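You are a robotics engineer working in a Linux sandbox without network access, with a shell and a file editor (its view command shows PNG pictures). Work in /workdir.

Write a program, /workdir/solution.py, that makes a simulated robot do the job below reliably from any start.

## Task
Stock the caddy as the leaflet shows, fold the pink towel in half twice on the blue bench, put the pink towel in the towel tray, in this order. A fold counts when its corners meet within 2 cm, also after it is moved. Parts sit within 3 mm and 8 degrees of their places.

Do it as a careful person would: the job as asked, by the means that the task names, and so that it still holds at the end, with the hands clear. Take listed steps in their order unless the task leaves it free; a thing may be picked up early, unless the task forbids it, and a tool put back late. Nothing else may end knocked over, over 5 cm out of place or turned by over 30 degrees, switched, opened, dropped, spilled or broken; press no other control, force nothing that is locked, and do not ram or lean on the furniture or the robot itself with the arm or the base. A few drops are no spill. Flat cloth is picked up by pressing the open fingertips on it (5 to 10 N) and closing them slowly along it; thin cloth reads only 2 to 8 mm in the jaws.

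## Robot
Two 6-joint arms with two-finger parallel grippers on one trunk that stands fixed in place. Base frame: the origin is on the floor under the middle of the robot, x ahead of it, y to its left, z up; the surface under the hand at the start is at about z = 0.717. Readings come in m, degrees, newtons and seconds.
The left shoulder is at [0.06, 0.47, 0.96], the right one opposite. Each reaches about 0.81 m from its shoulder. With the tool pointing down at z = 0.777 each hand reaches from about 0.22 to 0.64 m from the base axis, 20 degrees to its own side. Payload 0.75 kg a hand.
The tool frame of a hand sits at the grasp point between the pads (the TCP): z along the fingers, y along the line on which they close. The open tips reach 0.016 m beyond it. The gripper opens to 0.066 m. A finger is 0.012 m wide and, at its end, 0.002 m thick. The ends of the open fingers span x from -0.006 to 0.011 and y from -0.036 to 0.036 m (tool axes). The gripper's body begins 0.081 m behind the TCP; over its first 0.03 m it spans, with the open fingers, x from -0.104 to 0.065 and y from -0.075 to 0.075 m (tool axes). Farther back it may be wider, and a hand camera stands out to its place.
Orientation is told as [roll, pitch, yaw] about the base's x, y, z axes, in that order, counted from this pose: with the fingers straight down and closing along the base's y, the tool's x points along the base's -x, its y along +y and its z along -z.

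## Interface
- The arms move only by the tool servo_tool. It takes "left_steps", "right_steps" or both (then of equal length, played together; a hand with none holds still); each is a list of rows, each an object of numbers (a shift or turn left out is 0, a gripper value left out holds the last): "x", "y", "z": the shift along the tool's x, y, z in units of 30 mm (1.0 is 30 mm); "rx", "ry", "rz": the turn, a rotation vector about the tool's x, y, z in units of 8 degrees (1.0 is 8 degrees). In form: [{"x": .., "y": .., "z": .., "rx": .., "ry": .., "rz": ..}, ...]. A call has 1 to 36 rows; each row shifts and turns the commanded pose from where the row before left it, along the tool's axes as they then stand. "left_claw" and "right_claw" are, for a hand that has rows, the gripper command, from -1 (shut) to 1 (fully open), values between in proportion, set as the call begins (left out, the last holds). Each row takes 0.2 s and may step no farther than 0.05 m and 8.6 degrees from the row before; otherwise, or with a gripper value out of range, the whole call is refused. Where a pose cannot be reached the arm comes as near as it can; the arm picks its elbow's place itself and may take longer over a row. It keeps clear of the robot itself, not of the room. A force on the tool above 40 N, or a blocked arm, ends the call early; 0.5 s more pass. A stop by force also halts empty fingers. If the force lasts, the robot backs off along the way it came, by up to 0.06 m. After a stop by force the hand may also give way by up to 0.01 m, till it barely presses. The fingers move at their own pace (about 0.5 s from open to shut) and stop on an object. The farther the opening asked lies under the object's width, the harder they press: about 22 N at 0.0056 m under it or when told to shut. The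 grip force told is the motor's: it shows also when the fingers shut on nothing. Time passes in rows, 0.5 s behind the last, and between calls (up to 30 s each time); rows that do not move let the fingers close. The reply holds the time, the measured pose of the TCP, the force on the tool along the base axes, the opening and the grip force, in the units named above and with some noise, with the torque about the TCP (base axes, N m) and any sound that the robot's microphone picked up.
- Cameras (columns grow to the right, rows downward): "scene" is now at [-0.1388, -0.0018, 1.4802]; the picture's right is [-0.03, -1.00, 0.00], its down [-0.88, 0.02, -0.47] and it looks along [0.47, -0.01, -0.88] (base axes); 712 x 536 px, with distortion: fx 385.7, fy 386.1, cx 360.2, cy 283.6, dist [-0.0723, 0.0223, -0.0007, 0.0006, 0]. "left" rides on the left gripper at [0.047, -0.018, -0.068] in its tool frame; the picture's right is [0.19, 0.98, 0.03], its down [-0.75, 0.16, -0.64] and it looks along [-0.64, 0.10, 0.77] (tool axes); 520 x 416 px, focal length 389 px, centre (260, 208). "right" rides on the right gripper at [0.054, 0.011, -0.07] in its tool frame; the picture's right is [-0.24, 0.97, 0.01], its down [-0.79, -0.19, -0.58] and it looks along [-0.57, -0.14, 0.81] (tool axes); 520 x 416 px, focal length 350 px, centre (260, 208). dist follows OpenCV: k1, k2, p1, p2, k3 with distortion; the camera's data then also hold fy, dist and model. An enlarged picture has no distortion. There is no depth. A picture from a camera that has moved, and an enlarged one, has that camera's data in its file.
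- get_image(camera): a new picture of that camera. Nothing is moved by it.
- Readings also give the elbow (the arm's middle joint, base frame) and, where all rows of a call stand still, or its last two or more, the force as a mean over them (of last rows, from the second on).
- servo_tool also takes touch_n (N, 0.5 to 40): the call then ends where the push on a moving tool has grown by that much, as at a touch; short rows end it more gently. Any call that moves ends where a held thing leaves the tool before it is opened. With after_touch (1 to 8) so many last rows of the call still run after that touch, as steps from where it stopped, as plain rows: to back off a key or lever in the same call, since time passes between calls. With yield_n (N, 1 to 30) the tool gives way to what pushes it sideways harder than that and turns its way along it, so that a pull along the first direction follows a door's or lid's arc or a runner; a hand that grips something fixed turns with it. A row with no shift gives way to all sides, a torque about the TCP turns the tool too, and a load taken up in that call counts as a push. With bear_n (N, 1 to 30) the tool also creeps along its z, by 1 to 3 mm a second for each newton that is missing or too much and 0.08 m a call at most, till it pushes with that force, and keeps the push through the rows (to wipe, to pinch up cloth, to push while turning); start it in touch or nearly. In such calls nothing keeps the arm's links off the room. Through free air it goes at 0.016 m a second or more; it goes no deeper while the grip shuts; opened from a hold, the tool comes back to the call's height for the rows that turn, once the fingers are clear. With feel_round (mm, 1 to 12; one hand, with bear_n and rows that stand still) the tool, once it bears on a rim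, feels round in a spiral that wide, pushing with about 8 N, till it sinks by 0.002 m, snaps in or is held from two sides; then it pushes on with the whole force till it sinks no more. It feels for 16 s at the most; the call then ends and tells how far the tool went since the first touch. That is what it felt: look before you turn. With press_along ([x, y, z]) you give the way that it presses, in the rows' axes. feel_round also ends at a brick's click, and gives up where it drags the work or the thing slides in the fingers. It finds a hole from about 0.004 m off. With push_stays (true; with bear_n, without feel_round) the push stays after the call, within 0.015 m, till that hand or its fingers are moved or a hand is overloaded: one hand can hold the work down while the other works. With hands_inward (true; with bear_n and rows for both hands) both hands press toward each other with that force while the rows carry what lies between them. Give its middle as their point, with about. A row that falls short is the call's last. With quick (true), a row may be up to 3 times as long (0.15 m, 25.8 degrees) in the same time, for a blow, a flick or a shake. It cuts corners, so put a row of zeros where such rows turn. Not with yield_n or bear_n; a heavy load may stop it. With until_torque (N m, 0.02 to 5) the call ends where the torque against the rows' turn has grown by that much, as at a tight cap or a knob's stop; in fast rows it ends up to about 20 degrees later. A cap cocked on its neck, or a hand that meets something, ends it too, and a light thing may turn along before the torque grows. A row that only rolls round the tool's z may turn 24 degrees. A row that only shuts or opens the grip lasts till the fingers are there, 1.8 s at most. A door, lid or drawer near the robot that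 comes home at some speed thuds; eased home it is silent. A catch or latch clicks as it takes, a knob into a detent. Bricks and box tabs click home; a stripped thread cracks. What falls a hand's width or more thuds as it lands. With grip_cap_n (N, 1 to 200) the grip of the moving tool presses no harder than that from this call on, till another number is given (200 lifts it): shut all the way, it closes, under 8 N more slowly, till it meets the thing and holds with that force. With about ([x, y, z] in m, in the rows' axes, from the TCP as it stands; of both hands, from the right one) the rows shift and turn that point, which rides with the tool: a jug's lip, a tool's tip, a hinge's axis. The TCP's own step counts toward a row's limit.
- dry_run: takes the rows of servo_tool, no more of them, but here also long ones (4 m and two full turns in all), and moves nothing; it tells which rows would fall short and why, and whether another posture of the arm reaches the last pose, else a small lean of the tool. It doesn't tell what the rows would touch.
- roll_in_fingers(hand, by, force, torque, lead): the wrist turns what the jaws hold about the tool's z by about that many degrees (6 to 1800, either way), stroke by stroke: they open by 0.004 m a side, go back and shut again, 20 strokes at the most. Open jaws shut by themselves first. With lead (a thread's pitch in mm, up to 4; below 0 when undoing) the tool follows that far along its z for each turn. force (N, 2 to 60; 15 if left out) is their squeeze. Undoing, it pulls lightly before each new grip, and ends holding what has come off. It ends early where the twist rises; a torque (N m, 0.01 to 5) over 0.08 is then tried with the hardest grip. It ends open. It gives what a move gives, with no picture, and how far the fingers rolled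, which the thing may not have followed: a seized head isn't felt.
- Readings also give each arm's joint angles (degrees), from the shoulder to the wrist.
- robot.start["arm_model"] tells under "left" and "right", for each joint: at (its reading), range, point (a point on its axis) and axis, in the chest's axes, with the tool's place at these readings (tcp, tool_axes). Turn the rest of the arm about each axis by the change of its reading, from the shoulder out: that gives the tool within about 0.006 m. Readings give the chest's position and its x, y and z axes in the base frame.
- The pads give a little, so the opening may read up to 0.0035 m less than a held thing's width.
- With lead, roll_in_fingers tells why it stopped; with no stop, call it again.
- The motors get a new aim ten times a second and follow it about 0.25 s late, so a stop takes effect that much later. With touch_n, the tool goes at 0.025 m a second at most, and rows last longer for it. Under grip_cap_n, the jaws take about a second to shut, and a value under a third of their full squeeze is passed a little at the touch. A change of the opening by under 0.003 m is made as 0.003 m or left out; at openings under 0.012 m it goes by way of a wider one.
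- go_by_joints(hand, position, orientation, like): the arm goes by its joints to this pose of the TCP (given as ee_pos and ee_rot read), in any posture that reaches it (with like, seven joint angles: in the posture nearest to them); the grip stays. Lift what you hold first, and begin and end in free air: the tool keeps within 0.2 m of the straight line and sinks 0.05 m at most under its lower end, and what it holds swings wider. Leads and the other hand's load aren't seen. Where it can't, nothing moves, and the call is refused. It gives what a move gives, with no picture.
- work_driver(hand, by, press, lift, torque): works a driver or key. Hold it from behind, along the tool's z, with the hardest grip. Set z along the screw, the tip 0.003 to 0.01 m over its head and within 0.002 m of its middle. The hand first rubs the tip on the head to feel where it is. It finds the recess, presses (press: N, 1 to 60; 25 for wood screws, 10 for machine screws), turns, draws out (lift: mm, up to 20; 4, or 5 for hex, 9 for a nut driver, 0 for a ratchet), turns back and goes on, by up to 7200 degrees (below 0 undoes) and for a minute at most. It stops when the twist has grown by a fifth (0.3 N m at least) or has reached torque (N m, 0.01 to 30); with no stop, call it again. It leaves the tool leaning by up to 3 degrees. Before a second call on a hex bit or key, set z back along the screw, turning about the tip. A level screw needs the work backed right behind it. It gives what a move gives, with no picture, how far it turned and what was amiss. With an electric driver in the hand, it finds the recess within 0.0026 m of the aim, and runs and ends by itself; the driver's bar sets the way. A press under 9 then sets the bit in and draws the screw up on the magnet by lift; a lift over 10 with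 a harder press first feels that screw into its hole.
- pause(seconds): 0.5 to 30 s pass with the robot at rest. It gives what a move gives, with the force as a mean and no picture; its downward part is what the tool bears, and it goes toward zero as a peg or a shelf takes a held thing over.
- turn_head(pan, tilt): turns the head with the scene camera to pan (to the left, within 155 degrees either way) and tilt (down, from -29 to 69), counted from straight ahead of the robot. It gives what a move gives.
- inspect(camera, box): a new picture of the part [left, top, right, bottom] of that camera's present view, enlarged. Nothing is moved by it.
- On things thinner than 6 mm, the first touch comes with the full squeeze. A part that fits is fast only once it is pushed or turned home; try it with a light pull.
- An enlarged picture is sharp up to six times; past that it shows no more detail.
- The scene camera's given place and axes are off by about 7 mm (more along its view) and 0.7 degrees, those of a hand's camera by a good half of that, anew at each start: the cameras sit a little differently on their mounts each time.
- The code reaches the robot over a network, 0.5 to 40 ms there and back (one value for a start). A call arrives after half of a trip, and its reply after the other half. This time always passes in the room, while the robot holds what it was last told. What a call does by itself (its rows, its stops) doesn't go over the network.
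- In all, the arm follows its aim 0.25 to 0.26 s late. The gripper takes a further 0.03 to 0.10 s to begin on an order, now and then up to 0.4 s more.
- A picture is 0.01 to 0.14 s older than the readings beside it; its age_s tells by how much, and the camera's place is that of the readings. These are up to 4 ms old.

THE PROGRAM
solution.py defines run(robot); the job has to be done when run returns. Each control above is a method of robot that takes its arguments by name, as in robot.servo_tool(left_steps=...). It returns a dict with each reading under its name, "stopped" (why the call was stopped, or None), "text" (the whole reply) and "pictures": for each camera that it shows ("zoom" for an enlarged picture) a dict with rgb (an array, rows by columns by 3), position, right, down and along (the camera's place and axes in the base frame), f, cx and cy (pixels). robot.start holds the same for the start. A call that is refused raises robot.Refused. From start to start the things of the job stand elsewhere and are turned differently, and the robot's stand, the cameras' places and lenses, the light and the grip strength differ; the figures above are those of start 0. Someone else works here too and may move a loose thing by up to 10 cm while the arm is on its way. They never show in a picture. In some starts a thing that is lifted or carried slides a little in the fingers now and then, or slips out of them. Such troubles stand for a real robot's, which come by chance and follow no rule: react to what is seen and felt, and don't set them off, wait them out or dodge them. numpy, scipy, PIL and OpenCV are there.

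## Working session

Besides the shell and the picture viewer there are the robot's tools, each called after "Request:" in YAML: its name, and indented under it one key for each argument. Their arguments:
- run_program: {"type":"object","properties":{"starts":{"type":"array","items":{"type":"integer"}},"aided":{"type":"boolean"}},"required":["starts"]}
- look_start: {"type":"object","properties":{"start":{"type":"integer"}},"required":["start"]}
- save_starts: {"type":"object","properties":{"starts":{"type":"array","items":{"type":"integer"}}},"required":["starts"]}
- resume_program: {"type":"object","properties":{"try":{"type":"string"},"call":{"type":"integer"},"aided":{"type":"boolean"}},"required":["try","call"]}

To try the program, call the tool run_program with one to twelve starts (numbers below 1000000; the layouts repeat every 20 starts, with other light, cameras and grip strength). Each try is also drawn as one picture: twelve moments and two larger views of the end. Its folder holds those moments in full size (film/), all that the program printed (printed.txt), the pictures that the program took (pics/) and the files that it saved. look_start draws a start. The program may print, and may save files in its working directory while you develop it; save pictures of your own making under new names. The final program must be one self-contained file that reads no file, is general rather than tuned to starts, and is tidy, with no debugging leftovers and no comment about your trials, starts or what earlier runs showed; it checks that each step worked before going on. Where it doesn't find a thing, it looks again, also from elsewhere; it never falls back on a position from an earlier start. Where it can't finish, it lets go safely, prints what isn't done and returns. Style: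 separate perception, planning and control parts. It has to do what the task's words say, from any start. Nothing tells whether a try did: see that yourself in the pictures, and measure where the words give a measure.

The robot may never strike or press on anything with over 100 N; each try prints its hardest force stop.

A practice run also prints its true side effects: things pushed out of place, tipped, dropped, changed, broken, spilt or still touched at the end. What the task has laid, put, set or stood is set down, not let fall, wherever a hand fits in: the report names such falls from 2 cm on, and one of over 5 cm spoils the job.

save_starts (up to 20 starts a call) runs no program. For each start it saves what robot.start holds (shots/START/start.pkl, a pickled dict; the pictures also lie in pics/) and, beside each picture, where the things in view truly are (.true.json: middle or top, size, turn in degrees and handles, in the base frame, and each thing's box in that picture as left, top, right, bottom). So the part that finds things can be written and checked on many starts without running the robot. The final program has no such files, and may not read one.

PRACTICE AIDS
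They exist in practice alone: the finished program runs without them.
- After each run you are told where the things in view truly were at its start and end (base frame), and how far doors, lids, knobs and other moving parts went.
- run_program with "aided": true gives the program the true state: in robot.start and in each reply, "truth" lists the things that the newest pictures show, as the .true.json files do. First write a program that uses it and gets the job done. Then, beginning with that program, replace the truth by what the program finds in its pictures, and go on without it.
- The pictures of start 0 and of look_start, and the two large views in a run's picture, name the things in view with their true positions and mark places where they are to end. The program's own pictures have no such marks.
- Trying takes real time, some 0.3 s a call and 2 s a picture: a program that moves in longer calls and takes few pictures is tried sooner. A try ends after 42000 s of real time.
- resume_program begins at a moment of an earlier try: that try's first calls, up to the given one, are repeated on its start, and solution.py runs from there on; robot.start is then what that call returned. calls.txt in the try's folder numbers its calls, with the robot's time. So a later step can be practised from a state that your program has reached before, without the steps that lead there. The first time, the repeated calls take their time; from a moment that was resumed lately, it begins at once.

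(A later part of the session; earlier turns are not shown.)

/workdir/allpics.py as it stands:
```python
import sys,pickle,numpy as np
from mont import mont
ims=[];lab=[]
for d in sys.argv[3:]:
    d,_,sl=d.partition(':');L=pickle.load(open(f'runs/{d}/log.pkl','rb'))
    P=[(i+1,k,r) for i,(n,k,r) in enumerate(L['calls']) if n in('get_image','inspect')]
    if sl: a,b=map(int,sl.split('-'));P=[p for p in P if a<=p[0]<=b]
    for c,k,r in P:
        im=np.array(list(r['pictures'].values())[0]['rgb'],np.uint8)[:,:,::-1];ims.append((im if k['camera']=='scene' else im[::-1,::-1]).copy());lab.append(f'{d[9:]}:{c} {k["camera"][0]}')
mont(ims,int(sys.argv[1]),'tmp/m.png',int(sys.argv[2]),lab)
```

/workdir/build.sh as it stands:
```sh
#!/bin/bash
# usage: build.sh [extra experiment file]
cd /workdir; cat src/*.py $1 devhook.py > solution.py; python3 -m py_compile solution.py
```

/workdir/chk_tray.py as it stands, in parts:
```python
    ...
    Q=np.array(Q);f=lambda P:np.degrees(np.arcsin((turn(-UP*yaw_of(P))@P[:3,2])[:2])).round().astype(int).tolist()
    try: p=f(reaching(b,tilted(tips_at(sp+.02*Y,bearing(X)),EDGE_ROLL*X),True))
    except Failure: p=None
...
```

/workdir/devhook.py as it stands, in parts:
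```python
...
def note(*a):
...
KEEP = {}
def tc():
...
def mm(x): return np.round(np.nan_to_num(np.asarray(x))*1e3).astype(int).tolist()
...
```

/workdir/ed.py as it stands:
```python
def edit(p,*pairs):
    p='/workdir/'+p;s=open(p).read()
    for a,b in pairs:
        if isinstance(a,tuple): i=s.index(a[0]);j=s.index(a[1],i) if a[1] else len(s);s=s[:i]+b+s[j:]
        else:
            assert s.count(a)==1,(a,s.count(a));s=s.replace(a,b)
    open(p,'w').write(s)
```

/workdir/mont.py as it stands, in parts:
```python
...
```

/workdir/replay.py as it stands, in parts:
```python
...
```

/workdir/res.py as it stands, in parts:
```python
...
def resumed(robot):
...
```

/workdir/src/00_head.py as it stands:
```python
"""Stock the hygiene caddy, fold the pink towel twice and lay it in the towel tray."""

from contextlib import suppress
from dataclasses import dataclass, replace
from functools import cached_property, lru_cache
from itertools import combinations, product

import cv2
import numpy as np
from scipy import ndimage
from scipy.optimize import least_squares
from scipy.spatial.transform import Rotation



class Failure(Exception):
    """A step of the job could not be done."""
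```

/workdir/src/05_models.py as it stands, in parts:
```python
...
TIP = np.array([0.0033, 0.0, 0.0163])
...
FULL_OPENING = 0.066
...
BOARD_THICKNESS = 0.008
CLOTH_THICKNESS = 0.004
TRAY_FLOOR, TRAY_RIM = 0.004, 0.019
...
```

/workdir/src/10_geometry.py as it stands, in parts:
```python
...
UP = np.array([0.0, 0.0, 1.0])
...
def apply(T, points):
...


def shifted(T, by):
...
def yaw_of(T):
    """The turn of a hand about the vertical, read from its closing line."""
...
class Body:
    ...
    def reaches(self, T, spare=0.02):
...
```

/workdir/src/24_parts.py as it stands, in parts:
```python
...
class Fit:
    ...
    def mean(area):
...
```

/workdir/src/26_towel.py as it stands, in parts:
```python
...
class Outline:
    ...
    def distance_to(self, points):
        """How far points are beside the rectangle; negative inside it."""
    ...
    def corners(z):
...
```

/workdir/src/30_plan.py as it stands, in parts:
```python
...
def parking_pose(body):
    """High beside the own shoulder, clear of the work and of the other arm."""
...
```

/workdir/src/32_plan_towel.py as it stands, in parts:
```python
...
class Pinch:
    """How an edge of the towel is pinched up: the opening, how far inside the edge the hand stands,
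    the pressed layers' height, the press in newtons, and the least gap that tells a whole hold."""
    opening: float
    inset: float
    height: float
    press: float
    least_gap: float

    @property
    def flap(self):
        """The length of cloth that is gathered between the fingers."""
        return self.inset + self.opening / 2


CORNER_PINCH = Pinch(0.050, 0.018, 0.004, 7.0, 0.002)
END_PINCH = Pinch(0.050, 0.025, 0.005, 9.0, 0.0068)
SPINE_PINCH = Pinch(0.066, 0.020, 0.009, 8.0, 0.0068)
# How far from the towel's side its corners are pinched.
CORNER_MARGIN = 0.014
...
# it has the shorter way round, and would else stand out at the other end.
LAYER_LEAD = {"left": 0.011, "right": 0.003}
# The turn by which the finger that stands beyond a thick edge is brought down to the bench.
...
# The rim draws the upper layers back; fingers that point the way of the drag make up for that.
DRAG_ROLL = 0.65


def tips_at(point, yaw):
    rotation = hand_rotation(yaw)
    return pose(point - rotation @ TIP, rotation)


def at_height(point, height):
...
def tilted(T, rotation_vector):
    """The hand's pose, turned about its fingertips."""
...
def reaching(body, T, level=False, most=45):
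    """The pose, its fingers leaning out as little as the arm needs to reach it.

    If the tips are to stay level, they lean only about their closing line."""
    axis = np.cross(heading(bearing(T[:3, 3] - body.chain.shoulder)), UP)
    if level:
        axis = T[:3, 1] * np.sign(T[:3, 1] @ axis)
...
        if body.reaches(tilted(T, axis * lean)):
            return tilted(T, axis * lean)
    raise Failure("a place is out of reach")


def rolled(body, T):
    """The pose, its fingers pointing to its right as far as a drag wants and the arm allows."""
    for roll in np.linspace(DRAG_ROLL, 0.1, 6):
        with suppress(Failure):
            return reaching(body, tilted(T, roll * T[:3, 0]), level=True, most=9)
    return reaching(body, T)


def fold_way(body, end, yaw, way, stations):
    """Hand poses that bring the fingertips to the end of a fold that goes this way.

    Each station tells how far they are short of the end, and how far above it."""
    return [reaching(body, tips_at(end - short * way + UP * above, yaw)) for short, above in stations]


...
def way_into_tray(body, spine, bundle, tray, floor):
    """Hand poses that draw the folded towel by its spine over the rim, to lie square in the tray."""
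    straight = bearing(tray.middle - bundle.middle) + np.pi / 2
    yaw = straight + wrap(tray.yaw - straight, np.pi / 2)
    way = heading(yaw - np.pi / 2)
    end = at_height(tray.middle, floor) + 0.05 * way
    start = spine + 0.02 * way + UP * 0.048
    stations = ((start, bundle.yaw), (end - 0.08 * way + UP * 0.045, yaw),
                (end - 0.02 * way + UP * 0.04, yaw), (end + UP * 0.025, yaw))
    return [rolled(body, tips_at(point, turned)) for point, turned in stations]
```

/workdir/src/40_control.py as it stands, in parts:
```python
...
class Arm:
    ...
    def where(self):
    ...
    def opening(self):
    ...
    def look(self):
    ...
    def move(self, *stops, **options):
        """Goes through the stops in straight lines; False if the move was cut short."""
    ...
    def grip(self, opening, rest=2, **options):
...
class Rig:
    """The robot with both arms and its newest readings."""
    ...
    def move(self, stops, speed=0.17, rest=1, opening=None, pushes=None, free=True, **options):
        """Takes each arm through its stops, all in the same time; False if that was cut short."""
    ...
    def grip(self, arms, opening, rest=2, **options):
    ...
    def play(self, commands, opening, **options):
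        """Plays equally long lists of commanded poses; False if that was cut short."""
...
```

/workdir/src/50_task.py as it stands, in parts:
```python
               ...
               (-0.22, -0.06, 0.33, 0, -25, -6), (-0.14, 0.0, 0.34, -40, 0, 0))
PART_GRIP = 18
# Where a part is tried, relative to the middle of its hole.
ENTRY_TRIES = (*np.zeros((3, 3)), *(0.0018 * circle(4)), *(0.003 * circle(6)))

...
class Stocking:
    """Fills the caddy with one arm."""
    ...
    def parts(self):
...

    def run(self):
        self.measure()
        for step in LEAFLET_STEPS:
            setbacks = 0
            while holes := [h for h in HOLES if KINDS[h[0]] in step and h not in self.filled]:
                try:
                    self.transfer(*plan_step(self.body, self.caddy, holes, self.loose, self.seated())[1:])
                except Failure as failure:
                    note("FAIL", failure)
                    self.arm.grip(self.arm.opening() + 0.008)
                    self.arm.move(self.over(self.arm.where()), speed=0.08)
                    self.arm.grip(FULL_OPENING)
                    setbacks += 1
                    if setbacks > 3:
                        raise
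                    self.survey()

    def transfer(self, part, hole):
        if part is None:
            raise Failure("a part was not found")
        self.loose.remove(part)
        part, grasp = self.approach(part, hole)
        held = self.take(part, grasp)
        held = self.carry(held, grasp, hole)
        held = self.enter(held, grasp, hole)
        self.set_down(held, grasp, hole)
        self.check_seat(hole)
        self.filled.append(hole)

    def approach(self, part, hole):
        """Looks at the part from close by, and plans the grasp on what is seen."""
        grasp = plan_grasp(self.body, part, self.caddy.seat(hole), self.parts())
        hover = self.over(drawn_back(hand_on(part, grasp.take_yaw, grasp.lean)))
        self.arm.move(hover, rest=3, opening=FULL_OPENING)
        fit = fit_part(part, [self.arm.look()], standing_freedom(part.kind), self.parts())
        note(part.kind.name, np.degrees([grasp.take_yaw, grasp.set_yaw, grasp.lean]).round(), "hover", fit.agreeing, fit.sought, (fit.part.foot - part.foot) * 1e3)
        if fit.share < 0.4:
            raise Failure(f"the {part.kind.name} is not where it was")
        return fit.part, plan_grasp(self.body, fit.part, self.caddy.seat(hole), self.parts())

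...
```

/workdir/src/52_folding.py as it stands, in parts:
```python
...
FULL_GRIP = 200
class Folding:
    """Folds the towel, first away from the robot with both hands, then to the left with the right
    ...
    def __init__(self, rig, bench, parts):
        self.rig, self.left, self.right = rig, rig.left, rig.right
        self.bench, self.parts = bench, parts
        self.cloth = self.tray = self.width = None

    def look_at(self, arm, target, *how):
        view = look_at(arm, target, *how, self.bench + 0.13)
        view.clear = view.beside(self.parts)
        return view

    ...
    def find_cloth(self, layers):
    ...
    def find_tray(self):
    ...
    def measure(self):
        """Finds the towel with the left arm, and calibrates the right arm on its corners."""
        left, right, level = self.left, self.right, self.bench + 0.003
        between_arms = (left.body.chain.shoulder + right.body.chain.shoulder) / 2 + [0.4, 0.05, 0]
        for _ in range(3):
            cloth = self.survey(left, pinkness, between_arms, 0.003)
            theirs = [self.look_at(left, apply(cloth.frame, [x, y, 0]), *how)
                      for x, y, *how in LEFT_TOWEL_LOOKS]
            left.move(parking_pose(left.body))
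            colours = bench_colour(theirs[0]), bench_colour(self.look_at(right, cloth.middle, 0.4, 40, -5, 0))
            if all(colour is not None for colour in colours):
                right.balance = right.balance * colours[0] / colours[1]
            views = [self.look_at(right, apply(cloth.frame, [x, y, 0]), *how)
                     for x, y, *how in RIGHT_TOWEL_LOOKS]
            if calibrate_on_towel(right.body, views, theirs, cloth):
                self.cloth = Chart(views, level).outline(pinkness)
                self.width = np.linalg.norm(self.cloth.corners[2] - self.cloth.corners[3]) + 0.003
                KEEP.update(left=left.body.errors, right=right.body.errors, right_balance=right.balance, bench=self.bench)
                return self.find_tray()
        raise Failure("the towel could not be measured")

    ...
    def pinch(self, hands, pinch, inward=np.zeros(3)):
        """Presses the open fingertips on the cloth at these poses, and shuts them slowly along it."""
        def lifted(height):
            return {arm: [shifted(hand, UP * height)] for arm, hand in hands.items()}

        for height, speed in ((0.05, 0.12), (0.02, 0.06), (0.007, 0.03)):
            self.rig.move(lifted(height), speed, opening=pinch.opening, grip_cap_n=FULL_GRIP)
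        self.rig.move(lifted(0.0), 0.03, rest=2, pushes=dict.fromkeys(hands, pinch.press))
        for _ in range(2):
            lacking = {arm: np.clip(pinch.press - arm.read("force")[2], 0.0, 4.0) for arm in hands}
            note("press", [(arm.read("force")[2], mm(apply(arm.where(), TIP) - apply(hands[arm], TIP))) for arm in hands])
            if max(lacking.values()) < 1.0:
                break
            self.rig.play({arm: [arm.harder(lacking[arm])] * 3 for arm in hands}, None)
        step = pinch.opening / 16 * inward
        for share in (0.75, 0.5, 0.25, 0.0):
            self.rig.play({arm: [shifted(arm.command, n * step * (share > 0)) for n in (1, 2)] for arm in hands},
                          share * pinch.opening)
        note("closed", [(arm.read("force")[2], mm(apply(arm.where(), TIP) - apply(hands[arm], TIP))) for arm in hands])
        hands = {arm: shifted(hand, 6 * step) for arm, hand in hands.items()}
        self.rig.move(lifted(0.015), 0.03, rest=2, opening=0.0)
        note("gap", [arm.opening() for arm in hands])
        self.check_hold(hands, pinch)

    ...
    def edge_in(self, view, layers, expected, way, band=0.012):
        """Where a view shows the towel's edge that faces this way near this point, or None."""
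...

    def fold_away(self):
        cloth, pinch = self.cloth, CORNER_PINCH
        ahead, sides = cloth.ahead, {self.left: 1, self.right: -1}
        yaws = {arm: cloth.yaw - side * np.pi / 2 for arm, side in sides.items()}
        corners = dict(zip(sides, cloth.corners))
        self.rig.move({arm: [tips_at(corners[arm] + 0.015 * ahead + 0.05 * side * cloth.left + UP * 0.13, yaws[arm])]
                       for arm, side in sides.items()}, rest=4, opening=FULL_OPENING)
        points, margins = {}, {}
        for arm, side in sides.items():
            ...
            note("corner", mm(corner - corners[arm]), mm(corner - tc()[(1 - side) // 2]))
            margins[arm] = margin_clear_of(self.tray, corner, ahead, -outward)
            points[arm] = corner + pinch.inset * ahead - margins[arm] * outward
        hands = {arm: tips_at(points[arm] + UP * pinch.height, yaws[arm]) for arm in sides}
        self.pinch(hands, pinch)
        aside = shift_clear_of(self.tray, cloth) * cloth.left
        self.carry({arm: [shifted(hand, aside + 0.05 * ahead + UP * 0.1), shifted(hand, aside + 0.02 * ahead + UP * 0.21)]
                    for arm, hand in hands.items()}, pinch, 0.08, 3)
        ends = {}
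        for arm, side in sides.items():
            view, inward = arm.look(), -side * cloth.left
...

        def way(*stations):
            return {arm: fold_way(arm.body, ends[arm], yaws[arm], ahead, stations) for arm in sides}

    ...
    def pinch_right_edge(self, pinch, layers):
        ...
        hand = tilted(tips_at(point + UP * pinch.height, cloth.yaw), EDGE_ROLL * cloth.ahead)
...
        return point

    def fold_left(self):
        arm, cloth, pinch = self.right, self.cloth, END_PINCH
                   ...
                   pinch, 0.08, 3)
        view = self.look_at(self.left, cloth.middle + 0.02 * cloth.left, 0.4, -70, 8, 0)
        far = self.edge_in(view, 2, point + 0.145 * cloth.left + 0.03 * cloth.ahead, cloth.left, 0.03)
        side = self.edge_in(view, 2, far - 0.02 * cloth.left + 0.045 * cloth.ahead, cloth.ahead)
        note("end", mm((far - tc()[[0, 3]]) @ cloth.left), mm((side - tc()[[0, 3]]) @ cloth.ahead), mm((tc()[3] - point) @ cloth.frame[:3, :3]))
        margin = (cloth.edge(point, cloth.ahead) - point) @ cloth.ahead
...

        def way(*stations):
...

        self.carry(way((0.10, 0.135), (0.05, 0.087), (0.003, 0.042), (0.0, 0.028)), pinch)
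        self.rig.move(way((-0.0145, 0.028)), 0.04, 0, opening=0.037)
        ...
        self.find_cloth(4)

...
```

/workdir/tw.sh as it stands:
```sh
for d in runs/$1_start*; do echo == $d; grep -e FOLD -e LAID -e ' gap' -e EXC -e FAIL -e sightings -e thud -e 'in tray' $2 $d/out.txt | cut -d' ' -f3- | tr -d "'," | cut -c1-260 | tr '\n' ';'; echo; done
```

```bash
cd /workdir && python3 - <<'E'
from ed import edit
edit('src/32_plan_towel.py',
 ('9.0, 0.0068)','9.0, 0.0060)'),
 ('# How far from the towel\'s side','# From this gap on, the two layers\' ends are doubled over in the jaws; under it they stand up.\nDOUBLED_GAP = 0.008\n# How far from the towel\'s side'),
 ('"right": 0.003}','"right": 0.004}'),('DRAG_ROLL = 0.65','DRAG_ROLL = 0.7'),
 ('''    for lean in np.radians(np.arange(0, most + 1, 3)):
        if body.reaches(tilted(T, axis * lean)):
''','''    for spare, lean in product((0.05, 0.035, 0.02), np.radians(np.arange(0, most + 1, 3))):
        if body.reaches(tilted(T, axis * lean), spare):
'''),
 (('    for roll in np.linspace(DRAG_ROLL','\n\ndef fold_way'),'''    for roll, lean in product(np.linspace(DRAG_ROLL, 0.0, 8), (0.0, 0.08, 0.16)):
        hand = tilted(tilted(T, roll * T[:3, 0]), -lean * T[:3, 1])
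        if body.reaches(hand, 0.04):
            return hand
    return reaching(body, T)
'''),
 ('floor) + 0.05 * way','floor) + 0.042 * way'),
 (('    start = spine + 0.02','    return [rolled'),'''    stations = ((spine + UP * 0.052, bundle.yaw), (spine + 0.02 * way + UP * 0.058, bundle.yaw),
                (end - 0.08 * way + UP * 0.052, yaw), (end - 0.02 * way + UP * 0.042, yaw),
                (end + UP * 0.028, yaw))
'''),
 ('def tips_at(','''def layers_of(cloth):
    """In how many layers the towel lies, told by its outline; None if it lies in no plain shape."""
    for layers, size in ((1, (1, 1)), (2, (0.5, 1)), (4, (0.5, 0.5))):
        if np.abs(cloth.size - TOWEL_SIDE * np.array(size)).max() < 0.045 and cloth.fullness > 0.72:
            return layers
    return None


def tips_at('''))
edit('src/00_head.py',('from contextlib import suppress\n',''))
edit('src/05_models.py',('CLOTH_THICKNESS = 0.004','TOWEL_SIDE, CLOTH_THICKNESS = 0.31, 0.004'))
edit('src/52_folding.py',
 ('self.cloth = self.tray = self.width = None','self.cloth = self.tray = None'),
 ('''    def look_at(self, arm, target, *how):''','''    def run(self):
        self.measure()
        setbacks = 0
        while step := self.next_step():
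            try:
                step()
                if self.next_step() == step:
                    raise Failure("the towel did not follow the hand")
            except Failure as failure:
                note("FAIL", failure)
                self.let_go()
                setbacks += 1
                if setbacks > MOST_SETBACKS:
                    raise
                self.find_cloth(2)
                self.find_tray()

    def next_step(self):
        """What is to be done with the towel as it was last seen; None if it lies folded in the tray."""
        layers = layers_of(self.cloth)
        if layers is None:
            raise Failure("the towel lies crumpled")
        if layers == 4 and self.tray.distance_to(self.cloth.points).max() < 0.0:
            return None
        return {1: self.fold_away, 2: self.fold_left, 4: self.put_in_tray}[layers]

    def let_go(self):
        """Lays down what the hands still hold, and takes them out of the way."""
        tips = {arm: apply(arm.where(), TIP) for arm in (self.left, self.right)}
        low = {arm: [reaching(arm.body, tips_at(at_height(tip, min(tip[2], self.bench + 0.03)),
                                                yaw_of(arm.where())))]
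               for arm, tip in tips.items() if arm.opening() < 0.03}
        if low:
            self.rig.move(low, 0.06)
            self.rig.grip(low, 0.04, rest=3)
            self.rig.move({arm: [shifted(T, UP * 0.1)] for arm, [T] in low.items()}, 0.07, opening=FULL_OPENING)
        self.left.move(parking_pose(self.left.body))

    def look_at(self, arm, target, *how):'''),
 ('''                self.width = np.linalg.norm(self.cloth.corners[2] - self.cloth.corners[3]) + 0.003
''',''),
 (('        ends = {}\n','        def way(*stations):\n            return {arm: fold_way(arm.body, ends'),'''        expected = {arm: points[arm] + aside + 0.121 * ahead + side * margins[arm] * cloth.left
                    for arm, side in sides.items()}
        offsets = {arm: self.far_corner_offset(arm, expected[arm], side * cloth.left) for arm, side in sides.items()}
        seen = [left for _, left in offsets.values() if left is not None] or [-0.003]
        ends = {}
        for arm, side in sides.items():
            beyond, left = offsets[arm]
            corner = expected[arm] + beyond * ahead + (seen[0] if left is None else left) * cloth.left
            note("far", mm(beyond), left, mm((corner - tc()[(5 + side) // 2]) @ cloth.frame[:3, :3]))
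            flap = pinch.flap + 0.25 * (margins[arm] - CORNER_MARGIN)
            ends[arm] = corner + (0.002 - flap) * ahead + (LAYER_LEAD[arm.side] - side * margins[arm]) * cloth.left

'''),
 ('    def fold_away(self):','''    def far_corner_offset(self, arm, expected, outward):
        """How far ahead of this point, and to its left, the corner lies that trails on the bench.

        The second is None where the hanging cloth hides it."""
        view, ahead = arm.look(), self.cloth.ahead
        edges = [(self.edge_in(view, 1, expected - along * outward, ahead), along)
                 for along in (0.025, 0.05, 0.075, 0.1)]
        beyond = np.median([0.0] + [(edge - expected) @ ahead - 0.07 * along
                                    for edge, along in edges if edge is not None])
        side = self.edge_in(view, 1, expected + (beyond - 0.012) * ahead, outward, 0.006)
        if side is None or abs((side - expected) @ outward) > 0.025:
            return beyond, None
        return beyond, (side - expected) @ self.cloth.left + 0.001

    def fold_away(self):'''),
 ('''        side = self.edge_in(view, 2, far - 0.02 * cloth.left + 0.045 * cloth.ahead, cloth.ahead)
''',''),
 (('        view = self.look_at(self.left, cloth.middle + 0.02','        note("end"'),'        side = far = self.trailing_corner(point + 0.145 * cloth.left + 0.075 * cloth.ahead)\n'),
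 ('''        end = side - margin * cloth.ahead - (pinch.flap - 0.026) * cloth.left
''','''        flap = pinch.flap + (-0.005 if arm.opening() > DOUBLED_GAP else 0.002)
        end = far - margin * cloth.ahead - flap * cloth.left
'''),
 ('    def fold_left(self):','''    def trailing_corner(self, expected):
        """Where the left camera sees the far corner of the lifted strip's left end."""
        ahead, left = self.cloth.ahead, self.cloth.left
        for how in ((0.4, -70, 8, 0), (0.36, -55, 15, 0), (0.44, -85, 8, 0)):
            view = self.look_at(self.left, expected - 0.075 * ahead, *how)
            end = self.edge_in(view, 2, expected - 0.045 * ahead, left, 0.03)
            side = None if end is None else self.edge_in(view, 2, end - 0.02 * left + 0.045 * ahead, ahead)
            if side is not None:
                return side + 0.02 * left
        return expected

    def fold_left(self):'''),
 ('(0.003, 0.042), (0.0, 0.028)), pinch)','(0.012, 0.048), (0.002, 0.034), (0.0, 0.028)), pinch)'),
 ('''self.pinch({arm: reaching(arm.body, hand, True)}, pinch, cloth.left)''','''gathered = 0.4 * pinch.opening * cloth.left
        hand = shifted(reaching(arm.body, shifted(hand, gathered), level=True), -gathered)
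        self.pinch({arm: hand}, pinch, cloth.left)'''))
edit('src/50_task.py',('PART_GRIP = 18\n','PART_GRIP = 18\nMOST_SETBACKS = 6\n'))
E
cat > ex12.py <<'E'
def run(robot):
    rig=Rig(robot)
    rig.right.move(parking_pose(rig.right.body))
    S=Stocking(rig.left);S.measure()
    F=Folding(rig,S.caddy.board_height-BOARD_THICKNESS,S.parts());F.measure()
    KEEP['off']=at_height((F.cloth.corners-tc()).mean(0),0);F.measure=lambda:0
    F.run()
E
sed -i 's/tips_at(sp+.02\*Y/tips_at(sp+.046*Y/' chk_tray.py; python3 chk_tray.py | tr -d , | grep -e '^8' -e '^9' -e '^1[1789]'; ./build.sh ex12.py; python3 replay.py 028 5 | grep -e far -e end -e EXC -e FAIL -e tray | cut -c1-300
```

```text
8 8 [6 4] [[5 -11] [10 -17] [10 -22] [11 -33] [12 -38]] 3.0
9 -23 [9 4] [[9 -11] [10 -17] [5 -11] [5 -28] [6 -34]] 3.0
11 -10 [0 4] [[5 -23] [5 -28] [0 -40] [0 -40] [0 -40]] 7.0
17 -15 [0 4] [[5 -23] [5 -28] [10 -28] [0 -40] [0 -40]] 6.0
18 6 [0 4] [[5 -23] [5 -28] [0 -40] [0 -40] [0 -40]] 6.0
19 -17 [0 4] [[5 -23] [11 -33] [10 -28] [0 -40] [0 -40]] 5.0
[80 135s] far 1 -0.0008943 [0, -1, -1]
[80 135s] far -4 None [-2, -2, -1]
[105 182s] end [-2, 6] [2, 2] [75, 137, 1]
[146 248s] in tray [-7, -18, -3] -26
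```

Request:
run_program:
  starts: [9,8,18,7,11,19]
  aided: true

```text
start 9: the program ran to its end; ended at 249 s after 147 calls; force stops 0; side effects: none; picture: runs/032_start9/film.png
truly, at the start (base frame, m): mouthwash beaker middle [0.441, 0.334, 0.757], turned -88.0 degrees; polish tub middle [0.425, 0.525, 0.743], turned 96.0 degrees; brushing timer middle [0.366, 0.446, 0.756], turned 172.0 degrees; microbrush tube middle [0.452, 0.445, 0.753], turned 159.0 degrees; mixing pot middle [0.277, 0.51, 0.74], turned -166.0 degrees; mixing pot middle [0.316, 0.305, 0.74], turned -60.0 degrees; varnish bottle middle [0.355, 0.507, 0.751], turned 94.0 degrees; varnish bottle middle [0.366, 0.331, 0.751], turned -88.0 degrees; floss dispenser middle [0.283, 0.402, 0.745], turned 162.0 degrees; pink towel middle [0.477, 0.089, 0.718], its own corners [[0.315, 0.241, 0.718], [0.325, -0.061, 0.719], [0.629, -0.058, 0.718], [0.619, 0.245, 0.718]], 100% lying open; blue bench top [0.601, 0.089, 0.715], turned -88.0 degrees; towel tray top [0.489, -0.211, 0.719], turned -110.0 degrees; hygiene set-up board middle [0.443, 0.418, 0.719], turned -88.0 degrees; towel tray middle [0.489, -0.211, 0.726], turned -110.0 degrees; hygiene caddy middle [0.561, 0.422, 0.734], turned -88.0 degrees
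truly, at the end (base frame, m): mouthwash beaker middle [0.441, 0.334, 0.757], turned -88.0 degrees; polish tub middle [0.425, 0.525, 0.743], turned 96.0 degrees; brushing timer middle [0.366, 0.446, 0.756], turned 172.0 degrees; microbrush tube middle [0.452, 0.445, 0.753], turned 159.0 degrees; mixing pot middle [0.277, 0.51, 0.74], turned -166.0 degrees; mixing pot middle [0.316, 0.305, 0.74], turned -60.0 degrees; varnish bottle middle [0.355, 0.507, 0.751], turned 94.0 degrees; varnish bottle middle [0.366, 0.331, 0.751], turned -88.0 degrees; floss dispenser middle [0.283, 0.402, 0.745], turned 162.0 degrees; pink towel middle [0.477, -0.209, 0.731], its own corners [[0.563, -0.169, 0.728], [0.56, -0.156, 0.732], [0.56, -0.173, 0.74], [0.564, -0.166, 0.722]], 26% lying open; blue bench top [0.601, 0.089, 0.715], turned -88.0 degrees; towel tray top [0.489, -0.211, 0.719], turned -110.0 degrees; towel tray middle [0.489, -0.211, 0.726], turned -110.0 degrees; hygiene set-up board middle [0.443, 0.418, 0.719], turned -88.0 degrees; hygiene caddy middle [0.561, 0.422, 0.734], turned -88.0 degrees

start 8: the program ran to its end; ended at 254 s after 142 calls; force stops 0; side effects: none; picture: runs/032_start8/film.png
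truly, at the start (base frame, m): mouthwash beaker middle [0.414, 0.343, 0.756], turned -89.0 degrees; polish tub middle [0.393, 0.483, 0.74], turned -176.0 degrees; brushing timer middle [0.433, 0.423, 0.755], turned 143.0 degrees; microbrush tube middle [0.342, 0.536, 0.752], turned -31.0 degrees; mixing pot middle [0.425, 0.545, 0.737], turned 36.0 degrees; mixing pot middle [0.304, 0.323, 0.737], turned -127.0 degrees; varnish bottle middle [0.317, 0.452, 0.75], turned -98.0 degrees; varnish bottle middle [0.348, 0.342, 0.75], turned -89.0 degrees; floss dispenser middle [0.268, 0.403, 0.743], turned -108.0 degrees; pink towel middle [0.444, 0.097, 0.713], its own corners [[0.286, 0.253, 0.713], [0.289, -0.05, 0.714], [0.593, -0.052, 0.713], [0.589, 0.251, 0.713]], 100% lying open; blue bench top [0.568, 0.095, 0.71], turned -89.0 degrees; towel tray top [0.557, -0.224, 0.714], turned -74.0 degrees; hygiene set-up board middle [0.417, 0.427, 0.714], turned -89.0 degrees; hygiene caddy middle [0.521, 0.429, 0.731], turned -89.0 degrees; towel tray middle [0.557, -0.224, 0.721], turned -74.0 degrees
truly, at the end (base frame, m): mouthwash beaker middle [0.414, 0.343, 0.756], turned -89.0 degrees; polish tub middle [0.393, 0.483, 0.74], turned -176.0 degrees; brushing timer middle [0.433, 0.423, 0.755], turned 143.0 degrees; microbrush tube middle [0.342, 0.536, 0.752], turned -31.0 degrees; mixing pot middle [0.425, 0.545, 0.737], turned 36.0 degrees; mixing pot middle [0.304, 0.323, 0.737], turned -127.0 degrees; varnish bottle middle [0.317, 0.452, 0.75], turned -98.0 degrees; varnish bottle middle [0.348, 0.342, 0.75], turned -89.0 degrees; floss dispenser middle [0.268, 0.403, 0.743], turned -108.0 degrees; pink towel middle [0.549, -0.233, 0.728], its own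 corners [[0.608, -0.164, 0.723], [0.611, -0.147, 0.728], [0.621, -0.163, 0.737], [0.608, -0.164, 0.717]], 27% lying open; blue bench top [0.568, 0.095, 0.71], turned -89.0 degrees; towel tray top [0.557, -0.224, 0.714], turned -74.0 degrees; towel tray middle [0.557, -0.224, 0.721], turned -74.0 degrees; hygiene set-up board middle [0.417, 0.427, 0.714], turned -89.0 degrees; hygiene caddy middle [0.521, 0.429, 0.731], turned -89.0 degrees

start 18: the program ran to its end; ended at 253 s after 147 calls; force stops 0; side effects: none; picture: runs/032_start18/film.png
truly, at the start (base frame, m): mouthwash beaker middle [0.498, 0.259, 0.757], turned -96.0 degrees; polish tub middle [0.508, 0.4, 0.743], turned 95.0 degrees; brushing timer middle [0.521, 0.332, 0.756], turned 154.0 degrees; microbrush tube middle [0.403, 0.347, 0.754], turned 105.0 degrees; mixing pot middle [0.38, 0.434, 0.74], turned 142.0 degrees; mixing pot middle [0.34, 0.307, 0.74], turned 101.0 degrees; varnish bottle middle [0.456, 0.41, 0.752], turned 54.0 degrees; varnish bottle middle [0.423, 0.268, 0.752], turned -96.0 degrees; floss dispenser middle [0.345, 0.367, 0.745], turned 125.0 degrees; pink towel middle [0.496, 0.004, 0.718], its own corners [[0.359, 0.179, 0.718], [0.323, -0.122, 0.719], [0.624, -0.163, 0.718], [0.66, 0.137, 0.718]], 100% lying open; blue bench top [0.619, -0.014, 0.715], turned -96.0 degrees; hygiene set-up board middle [0.511, 0.335, 0.719], turned -96.0 degrees; hygiene caddy middle [0.628, 0.322, 0.735], turned -96.0 degrees; towel tray middle [0.465, -0.328, 0.726], turned -84.0 degrees
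truly, at the end (base frame, m): mouthwash beaker middle [0.498, 0.259, 0.757], turned -96.0 degrees; polish tub middle [0.508, 0.4, 0.743], turned 95.0 degrees; brushing timer middle [0.521, 0.332, 0.756], turned 154.0 degrees; mixing pot middle [0.38, 0.434, 0.74], turned 142.0 degrees; mixing pot middle [0.34, 0.307, 0.74], turned 101.0 degrees; varnish bottle middle [0.456, 0.41, 0.752], turned 54.0 degrees; floss dispenser middle [0.345, 0.367, 0.745], turned 125.0 degrees; pink towel middle [0.463, -0.335, 0.735], its own corners [[0.524, -0.271, 0.728], [0.516, -0.256, 0.732], [0.524, -0.266, 0.739], [0.522, -0.267, 0.722]], 24% lying open; blue bench top [0.619, -0.014, 0.715], turned -96.0 degrees; towel tray top [0.465, -0.328, 0.72], turned -84.0 degrees; towel tray middle [0.465, -0.328, 0.726], turned -84.0 degrees; hygiene set-up board middle [0.511, 0.335, 0.719], turned -96.0 degrees

start 7: the program ran to its end; ended at 251 s after 145 calls; force stops 0; side effects: none; picture: runs/032_start7/film.png
truly, at the start (base frame, m): mouthwash beaker middle [0.442, 0.254, 0.77], turned -86.0 degrees; polish tub middle [0.337, 0.395, 0.754], turned -143.0 degrees; brushing timer middle [0.446, 0.329, 0.768], turned 151.0 degrees; microbrush tube middle [0.442, 0.458, 0.765], turned 55.0 degrees; mixing pot middle [0.274, 0.42, 0.751], turned 132.0 degrees; mixing pot middle [0.291, 0.243, 0.751], turned 178.0 degrees; varnish bottle middle [0.342, 0.342, 0.763], turned -178.0 degrees; varnish bottle middle [0.372, 0.249, 0.763], turned -86.0 degrees; floss dispenser middle [0.409, 0.392, 0.756], turned -143.0 degrees; pink towel middle [0.484, 0.011, 0.727], its own corners [[0.319, 0.158, 0.727], [0.337, -0.144, 0.728], [0.64, -0.132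, 0.727], [0.622, 0.17, 0.727]], 100% lying open; blue bench top [0.608, 0.014, 0.724], turned -86.0 degrees; towel tray top [0.557, -0.295, 0.728], turned -66.0 degrees; hygiene set-up board middle [0.442, 0.339, 0.728], turned -86.0 degrees; hygiene caddy middle [0.552, 0.346, 0.745], turned -86.0 degrees; towel tray middle [0.557, -0.295, 0.734], turned -66.0 degrees
truly, at the end (base frame, m): mouthwash beaker middle [0.442, 0.254, 0.77], turned -86.0 degrees; polish tub middle [0.337, 0.395, 0.754], turned -143.0 degrees; brushing timer middle [0.446, 0.329, 0.768], turned 151.0 degrees; microbrush tube middle [0.442, 0.458, 0.765], turned 55.0 degrees; mixing pot middle [0.274, 0.42, 0.751], turned 132.0 degrees; mixing pot middle [0.291, 0.243, 0.751], turned 178.0 degrees; varnish bottle middle [0.342, 0.342, 0.763], turned -178.0 degrees; varnish bottle middle [0.372, 0.249, 0.763], turned -86.0 degrees; floss dispenser middle [0.409, 0.392, 0.756], turned -143.0 degrees; pink towel middle [0.557, -0.298, 0.74], its own corners [[0.605, -0.213, 0.737], [0.604, -0.213, 0.743], [0.602, -0.221, 0.748], [0.605, -0.213, 0.731]], 25% lying open; blue bench top [0.608, 0.014, 0.724], turned -86.0 degrees; towel tray top [0.557, -0.295, 0.728], turned -66.0 degrees; towel tray middle [0.557, -0.295, 0.734], turned -66.0 degrees; hygiene set-up board middle [0.442, 0.339, 0.728], turned -86.0 degrees; hygiene caddy middle [0.552, 0.346, 0.745], turned -86.0 degrees

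start 11: the program ran to its end; ended at 260 s after 149 calls; force stops 0; side effects: none; picture: runs/032_start11/film.png
truly, at the start (base frame, m): mouthwash beaker middle [0.489, 0.267, 0.756], turned -99.0 degrees; polish tub middle [0.53, 0.44, 0.741], turned 136.0 degrees; brushing timer middle [0.468, 0.371, 0.755], turned -67.0 degrees; microbrush tube middle [0.477, 0.468, 0.752], turned 24.0 degrees; mixing pot middle [0.383, 0.471, 0.738], turned -112.0 degrees; mixing pot middle [0.363, 0.281, 0.738], turned -83.0 degrees; varnish bottle middle [0.423, 0.375, 0.75], turned -24.0 degrees; varnish bottle middle [0.424, 0.277, 0.75], turned -99.0 degrees; floss dispenser middle [0.375, 0.384, 0.743], turned -85.0 degrees; pink towel middle [0.477, 0.018, 0.714], its own corners [[0.348, 0.198, 0.714], [0.3, -0.1, 0.716], [0.599, -0.154, 0.714], [0.647, 0.145, 0.714]], 100% lying open; blue bench top [0.599, -0.005, 0.712], turned -99.0 degrees; towel tray top [0.449, -0.337, 0.716], turned -100.0 degrees; hygiene set-up board middle [0.506, 0.348, 0.716], turned -99.0 degrees; hygiene caddy middle [0.61, 0.332, 0.732], turned -99.0 degrees; towel tray middle [0.449, -0.337, 0.722], turned -100.0 degrees
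truly, at the end (base frame, m): mouthwash beaker middle [0.489, 0.267, 0.756], turned -99.0 degrees; mixing pot middle [0.383, 0.471, 0.738], turned -112.0 degrees; mixing pot middle [0.363, 0.281, 0.738], turned -83.0 degrees; varnish bottle middle [0.424, 0.277, 0.75], turned -99.0 degrees; pink towel middle [0.447, -0.333, 0.729], its own corners [[0.528, -0.281, 0.724], [0.526, -0.271, 0.729], [0.525, -0.286, 0.736], [0.528, -0.281, 0.718]], 25% lying open; blue bench top [0.599, -0.005, 0.712], turned -99.0 degrees; towel tray top [0.449, -0.337, 0.716], turned -100.0 degrees; towel tray middle [0.449, -0.337, 0.722], turned -100.0 degrees; hygiene set-up board middle [0.506, 0.348, 0.716], turned -99.0 degrees

start 19: the program ran to its end; ended at 214 s after 120 calls; force stops 0; side effects: none; picture: runs/032_start19/film.png
truly, at the start (base frame, m): mouthwash beaker middle [0.439, 0.272, 0.769], turned -86.0 degrees; polish tub middle [0.357, 0.426, 0.755], turned -86.0 degrees; brushing timer middle [0.423, 0.332, 0.768], turned -26.0 degrees; microbrush tube middle [0.427, 0.421, 0.766], turned -171.0 degrees; mixing pot middle [0.295, 0.433, 0.753], turned -43.0 degrees; mixing pot middle [0.28, 0.393, 0.753], turned 55.0 degrees; varnish bottle middle [0.369, 0.385, 0.764], turned -30.0 degrees; varnish bottle middle [0.368, 0.267, 0.764], turned -86.0 degrees; floss dispenser middle [0.295, 0.326, 0.757], turned 139.0 degrees; pink towel middle [0.483, 0.021, 0.732], its own corners [[0.317, 0.167, 0.731], [0.347, -0.133, 0.737], [0.638, -0.121, 0.731], [0.62, 0.181, 0.731]], 100% lying open; blue bench top [0.607, 0.025, 0.728], turned -86.0 degrees; towel tray top [0.454, -0.232, 0.732], turned -107.0 degrees; hygiene set-up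 board middle [0.439, 0.349, 0.732], turned -86.0 degrees; towel tray middle [0.454, -0.232, 0.738], turned -107.0 degrees; hygiene caddy middle [0.552, 0.357, 0.747], turned -86.0 degrees
truly, at the end (base frame, m): mouthwash beaker middle [0.439, 0.272, 0.769], turned -86.0 degrees; polish tub middle [0.357, 0.426, 0.755], turned -86.0 degrees; brushing timer middle [0.423, 0.332, 0.768], turned -26.0 degrees; microbrush tube middle [0.427, 0.421, 0.766], turned -171.0 degrees; mixing pot middle [0.295, 0.433, 0.753], turned -43.0 degrees; mixing pot middle [0.28, 0.393, 0.753], turned 55.0 degrees; varnish bottle middle [0.369, 0.385, 0.764], turned -30.0 degrees; varnish bottle middle [0.368, 0.267, 0.764], turned -86.0 degrees; floss dispenser middle [0.295, 0.326, 0.757], turned 139.0 degrees; pink towel middle [0.463, -0.029, 0.747], its own corners [[0.515, 0.07, 0.732], [0.566, -0.051, 0.771], [0.494, -0.045, 0.773], [0.521, 0.037, 0.731]], 30% lying open; blue bench top [0.607, 0.025, 0.728], turned -86.0 degrees; towel tray top [0.454, -0.232, 0.732], turned -107.0 degrees; towel tray middle [0.454, -0.232, 0.738], turned -107.0 degrees; hygiene set-up board middle [0.439, 0.349, 0.732], turned -86.0 degrees; hygiene caddy middle [0.552, 0.357, 0.747], turned -86.0 degrees
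lies crumpled")
<run_path>.Failure: the towel lies crumpled
```

```bash
cd /workdir && bash tw.sh 032 "-e reach"
```

```text
== runs/032_start11
sightings 11 6;gap [0.0054 0.0054];FOLD1 [[-1 6 6] [4 15 6]];gap [0.0062];FOLD2 (x [-1 -5 -5] y [5 10 -5] xy 15 3d 19);gap [0.0084];LAID (x [0 -4 -2] y [0 9 -5] xy 15 3d 19);in tray [-3 -4 -3] -36;
== runs/032_start18
sightings 10 7;gap [0.0043 0.004];FOLD1 [[-1 9 5] [2 15 6]];gap [0.0109];FOLD2 (x [-1 -11 -3] y [7 18 4] xy 21 3d 24);gap [0.0092];LAID (x [2 -5 2] y [-4 12 1] xy 17 3d 17);in tray [-4 -14 -3] -20;
== runs/032_start19
sightings 13 6;gap [0.0046 0.0043];FOLD1 [[-9 31 2] [61 53 0]];gap [0.0062];FAIL the towel is not in the hand;EXC <run_path>.Failure: the towel lies crumpled [(next_step raise Failure("the towel lies crumpled")) (run while step := self.next_step():)];
== runs/032_start7
sightings 16 5;gap [0.0044 0.004];FOLD1 [[-2 8 4] [6 12 5]];gap [0.0125];FOLD2 (x [-2 -5 -10] y [6 6 -6] xy 14 3d 21);gap [0.0099];LAID (x [0 -1 -6] y [0 0 -6] xy 9 3d 19);in tray [-3 -8 -3] -24;
== runs/032_start8
sightings 11 5;gap [0.0043 0.0044];FOLD1 [[-4 8 14] [-4 10 15]];gap [0.0107];FOLD2 (x [-1 2 9] y [8 19 0] xy 20 3d 22);gap [0.0097];LAID (x [0 6 13] y [0 16 -1] xy 19 3d 24);in tray [-6 -9 -3] -22;
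== runs/032_start9
sightings 11 6;gap [0.0043 0.0041];FOLD1 [[0 8 5] [5 10 5]];gap [0.0123];FOLD2 (x [1 -4 -6] y [7 15 -3] xy 18 3d 20);gap [0.0091];LAID (x [0 -8 0] y [-3 7 -8] xy 17 3d 20);in tray [-12 -7 -3] -23;
```

```bash
cd /workdir && python3 - <<'E'
from ed import edit
edit('src/32_plan_towel.py',
 ('    least_gap: float\n','    least_gap: float\n    tuck: float = 0.0\n'),
 ('Pinch(0.050, 0.025, 0.005, 9.0, 0.0060)','Pinch(0.050, 0.030, 0.005, 9.0, 0.0060, 0.010)'))
edit('src/52_folding.py',
 ('''        for height, speed in ((0.05, 0.12), (0.02, 0.06), (0.007, 0.03)):
            self.rig.move(lifted(height), speed, opening=pinch.opening, grip_cap_n=FULL_GRIP)''',
  '''        hands = {arm: shifted(hand, -pinch.tuck / 2 * inward) for arm, hand in hands.items()}
        for height, speed in ((0.05, 0.12), (0.02, 0.06), (0.007, 0.03)):
            self.rig.move(lifted(height), speed, opening=pinch.opening - pinch.tuck, grip_cap_n=FULL_GRIP)'''),
 ('''        step = pinch.opening / 16 * inward
''','''        if pinch.tuck:
            self.rig.play({arm: [shifted(arm.command, pinch.tuck / 2 * inward)] * 2 for arm in hands}, pinch.opening)
            note("tucked", mm((tc()[1] - tc()[2]) @ self.cloth.frame[:3, :3]), mm((apply(self.right.where(), TIP) - tc()[2]) @ inward)); self.right.look()
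        step = pinch.opening / 16 * inward
'''),
 ('shifted(hand, 6 * step)','shifted(hand, 6 * step + pinch.tuck / 2 * inward)'))
E
cat > ex15.py <<'E'
def run(robot):
    rig=resumed(robot);bench=float(KEEP['bench']);F=Folding(rig,bench,[]);F.cloth,F.tray=CLOTH0,TRAY0;F.measure=F.find_tray=lambda:0
    F.run()
E
grep -A1 FOLD1 runs/032_start{8,9,18}/out.txt | grep survey | cut -c1-50
```

```text
runs/032_start8/out.txt-[88 163s] survey 2 [357, 1
runs/032_start9/out.txt-[91 157s] survey 2 [402, 1
runs/032_start18/out.txt-[89 155s] survey 3 [420, 
```

```bash
cd /workdir && python3 mkres.py 032 8 88 && ./build.sh "res.py ex15.py"
```

```text
(no output)
```

Request:
resume_program:
  try: "032_start8"
  call: 87
  aided: true

```text
start 8: the program ran to its end; ended at 248 s after 52 calls; force stops 0; side effects: none; picture: runs/033_start8/film.png
truly, at the start (base frame, m): mouthwash beaker middle [0.414, 0.343, 0.756], turned -89.0 degrees; polish tub middle [0.393, 0.483, 0.74], turned -176.0 degrees; brushing timer middle [0.433, 0.423, 0.755], turned 143.0 degrees; microbrush tube middle [0.342, 0.536, 0.752], turned -31.0 degrees; mixing pot middle [0.425, 0.545, 0.737], turned 36.0 degrees; mixing pot middle [0.304, 0.323, 0.737], turned -127.0 degrees; varnish bottle middle [0.317, 0.452, 0.75], turned -98.0 degrees; varnish bottle middle [0.348, 0.342, 0.75], turned -89.0 degrees; floss dispenser middle [0.268, 0.403, 0.743], turned -108.0 degrees; pink towel middle [0.444, 0.097, 0.713], its own corners [[0.286, 0.253, 0.713], [0.289, -0.05, 0.714], [0.593, -0.052, 0.713], [0.589, 0.251, 0.713]], 100% lying open; blue bench top [0.568, 0.095, 0.71], turned -89.0 degrees; towel tray top [0.557, -0.224, 0.714], turned -74.0 degrees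; hygiene set-up board middle [0.417, 0.427, 0.714], turned -89.0 degrees; hygiene caddy middle [0.521, 0.429, 0.731], turned -89.0 degrees; towel tray middle [0.557, -0.224, 0.721], turned -74.0 degrees
truly, at the end (base frame, m): mouthwash beaker middle [0.414, 0.343, 0.756], turned -89.0 degrees; polish tub middle [0.393, 0.483, 0.74], turned -176.0 degrees; brushing timer middle [0.433, 0.423, 0.755], turned 143.0 degrees; microbrush tube middle [0.342, 0.536, 0.752], turned -31.0 degrees; mixing pot middle [0.425, 0.545, 0.737], turned 36.0 degrees; mixing pot middle [0.304, 0.323, 0.737], turned -127.0 degrees; varnish bottle middle [0.317, 0.452, 0.75], turned -98.0 degrees; varnish bottle middle [0.348, 0.342, 0.75], turned -89.0 degrees; floss dispenser middle [0.268, 0.403, 0.743], turned -108.0 degrees; pink towel middle [0.555, -0.222, 0.727], its own corners [[0.606, -0.136, 0.723], [0.606, -0.133, 0.729], [0.609, -0.149, 0.737], [0.607, -0.14, 0.717]], 27% lying open; blue bench top [0.568, 0.095, 0.71], turned -89.0 degrees; towel tray top [0.557, -0.224, 0.714], turned -74.0 degrees; towel tray middle [0.557, -0.224, 0.721], turned -74.0 degrees; hygiene set-up board middle [0.417, 0.427, 0.714], turned -89.0 degrees; hygiene caddy middle [0.521, 0.429, 0.731], turned -89.0 degrees
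```

```bash
cd /workdir && python3 mkres.py 032 9 91 && ./build.sh "res.py ex15.py"
```

```text
(no output)
```

Request:
resume_program:
  try: "032_start9"
  call: 90
  aided: true

```text
start 9: the program ran to its end; ended at 272 s after 73 calls; force stops 0; side effects: none; picture: runs/034_start9/film.png
truly, at the start (base frame, m): mouthwash beaker middle [0.441, 0.334, 0.757], turned -88.0 degrees; polish tub middle [0.425, 0.525, 0.743], turned 96.0 degrees; brushing timer middle [0.366, 0.446, 0.756], turned 172.0 degrees; microbrush tube middle [0.452, 0.445, 0.753], turned 159.0 degrees; mixing pot middle [0.277, 0.51, 0.74], turned -166.0 degrees; mixing pot middle [0.316, 0.305, 0.74], turned -60.0 degrees; varnish bottle middle [0.355, 0.507, 0.751], turned 94.0 degrees; varnish bottle middle [0.366, 0.331, 0.751], turned -88.0 degrees; floss dispenser middle [0.283, 0.402, 0.745], turned 162.0 degrees; pink towel middle [0.477, 0.089, 0.718], its own corners [[0.315, 0.241, 0.718], [0.325, -0.061, 0.719], [0.629, -0.058, 0.718], [0.619, 0.245, 0.718]], 100% lying open; blue bench top [0.601, 0.089, 0.715], turned -88.0 degrees; towel tray top [0.489, -0.211, 0.719], turned -110.0 degrees; hygiene set-up board middle [0.443, 0.418, 0.719], turned -88.0 degrees; towel tray middle [0.489, -0.211, 0.726], turned -110.0 degrees; hygiene caddy middle [0.561, 0.422, 0.734], turned -88.0 degrees
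truly, at the end (base frame, m): mouthwash beaker middle [0.441, 0.334, 0.757], turned -88.0 degrees; polish tub middle [0.425, 0.525, 0.743], turned 96.0 degrees; brushing timer middle [0.366, 0.446, 0.756], turned 172.0 degrees; microbrush tube middle [0.452, 0.445, 0.753], turned 159.0 degrees; mixing pot middle [0.277, 0.51, 0.74], turned -166.0 degrees; mixing pot middle [0.316, 0.305, 0.74], turned -60.0 degrees; varnish bottle middle [0.355, 0.507, 0.751], turned 94.0 degrees; varnish bottle middle [0.366, 0.331, 0.751], turned -88.0 degrees; floss dispenser middle [0.283, 0.402, 0.745], turned 162.0 degrees; pink towel middle [0.493, -0.209, 0.731], its own corners [[0.575, -0.182, 0.728], [0.593, -0.179, 0.73], [0.588, -0.201, 0.733], [0.578, -0.181, 0.722]], 28% lying open; blue bench top [0.601, 0.089, 0.715], turned -88.0 degrees; towel tray top [0.489, -0.211, 0.719], turned -110.0 degrees; towel tray middle [0.489, -0.211, 0.726], turned -110.0 degrees; hygiene set-up board middle [0.443, 0.418, 0.719], turned -88.0 degrees; hygiene caddy middle [0.561, 0.422, 0.734], turned -88.0 degrees
```

```bash
cd /workdir && bash tw.sh 03[34] "-e tucked"; python3 allpics.py 4 330 033_start8:5-12 033_start8:22-30 034_start9:5-12 034_start9:22-30
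```

```text
== runs/033_start8
tucked [-7 12 15] 27;gap [0.0061];FOLD2 (x [-1 -3 -6] y [9 12 -5] xy 17 3d 21);gap [0.0085];LAID (x [0 0 1] y [4 7 -9] xy 16 3d 22);in tray [0 -1 -3] -39;
== runs/034_start9
tucked [3 10 6] 28;gap [0.0056];FAIL the towel is not in the hand;tucked [6 3 6] 38;gap [0.0078];FOLD2 (x [1 -10 -36] y [8 -73 -90] xy 104 3d 107);gap [0.012];LAID (x [-2 13 18] y [-2 8 -13] xy 23 3d 25);in tray [0 8 -3] -18;
```

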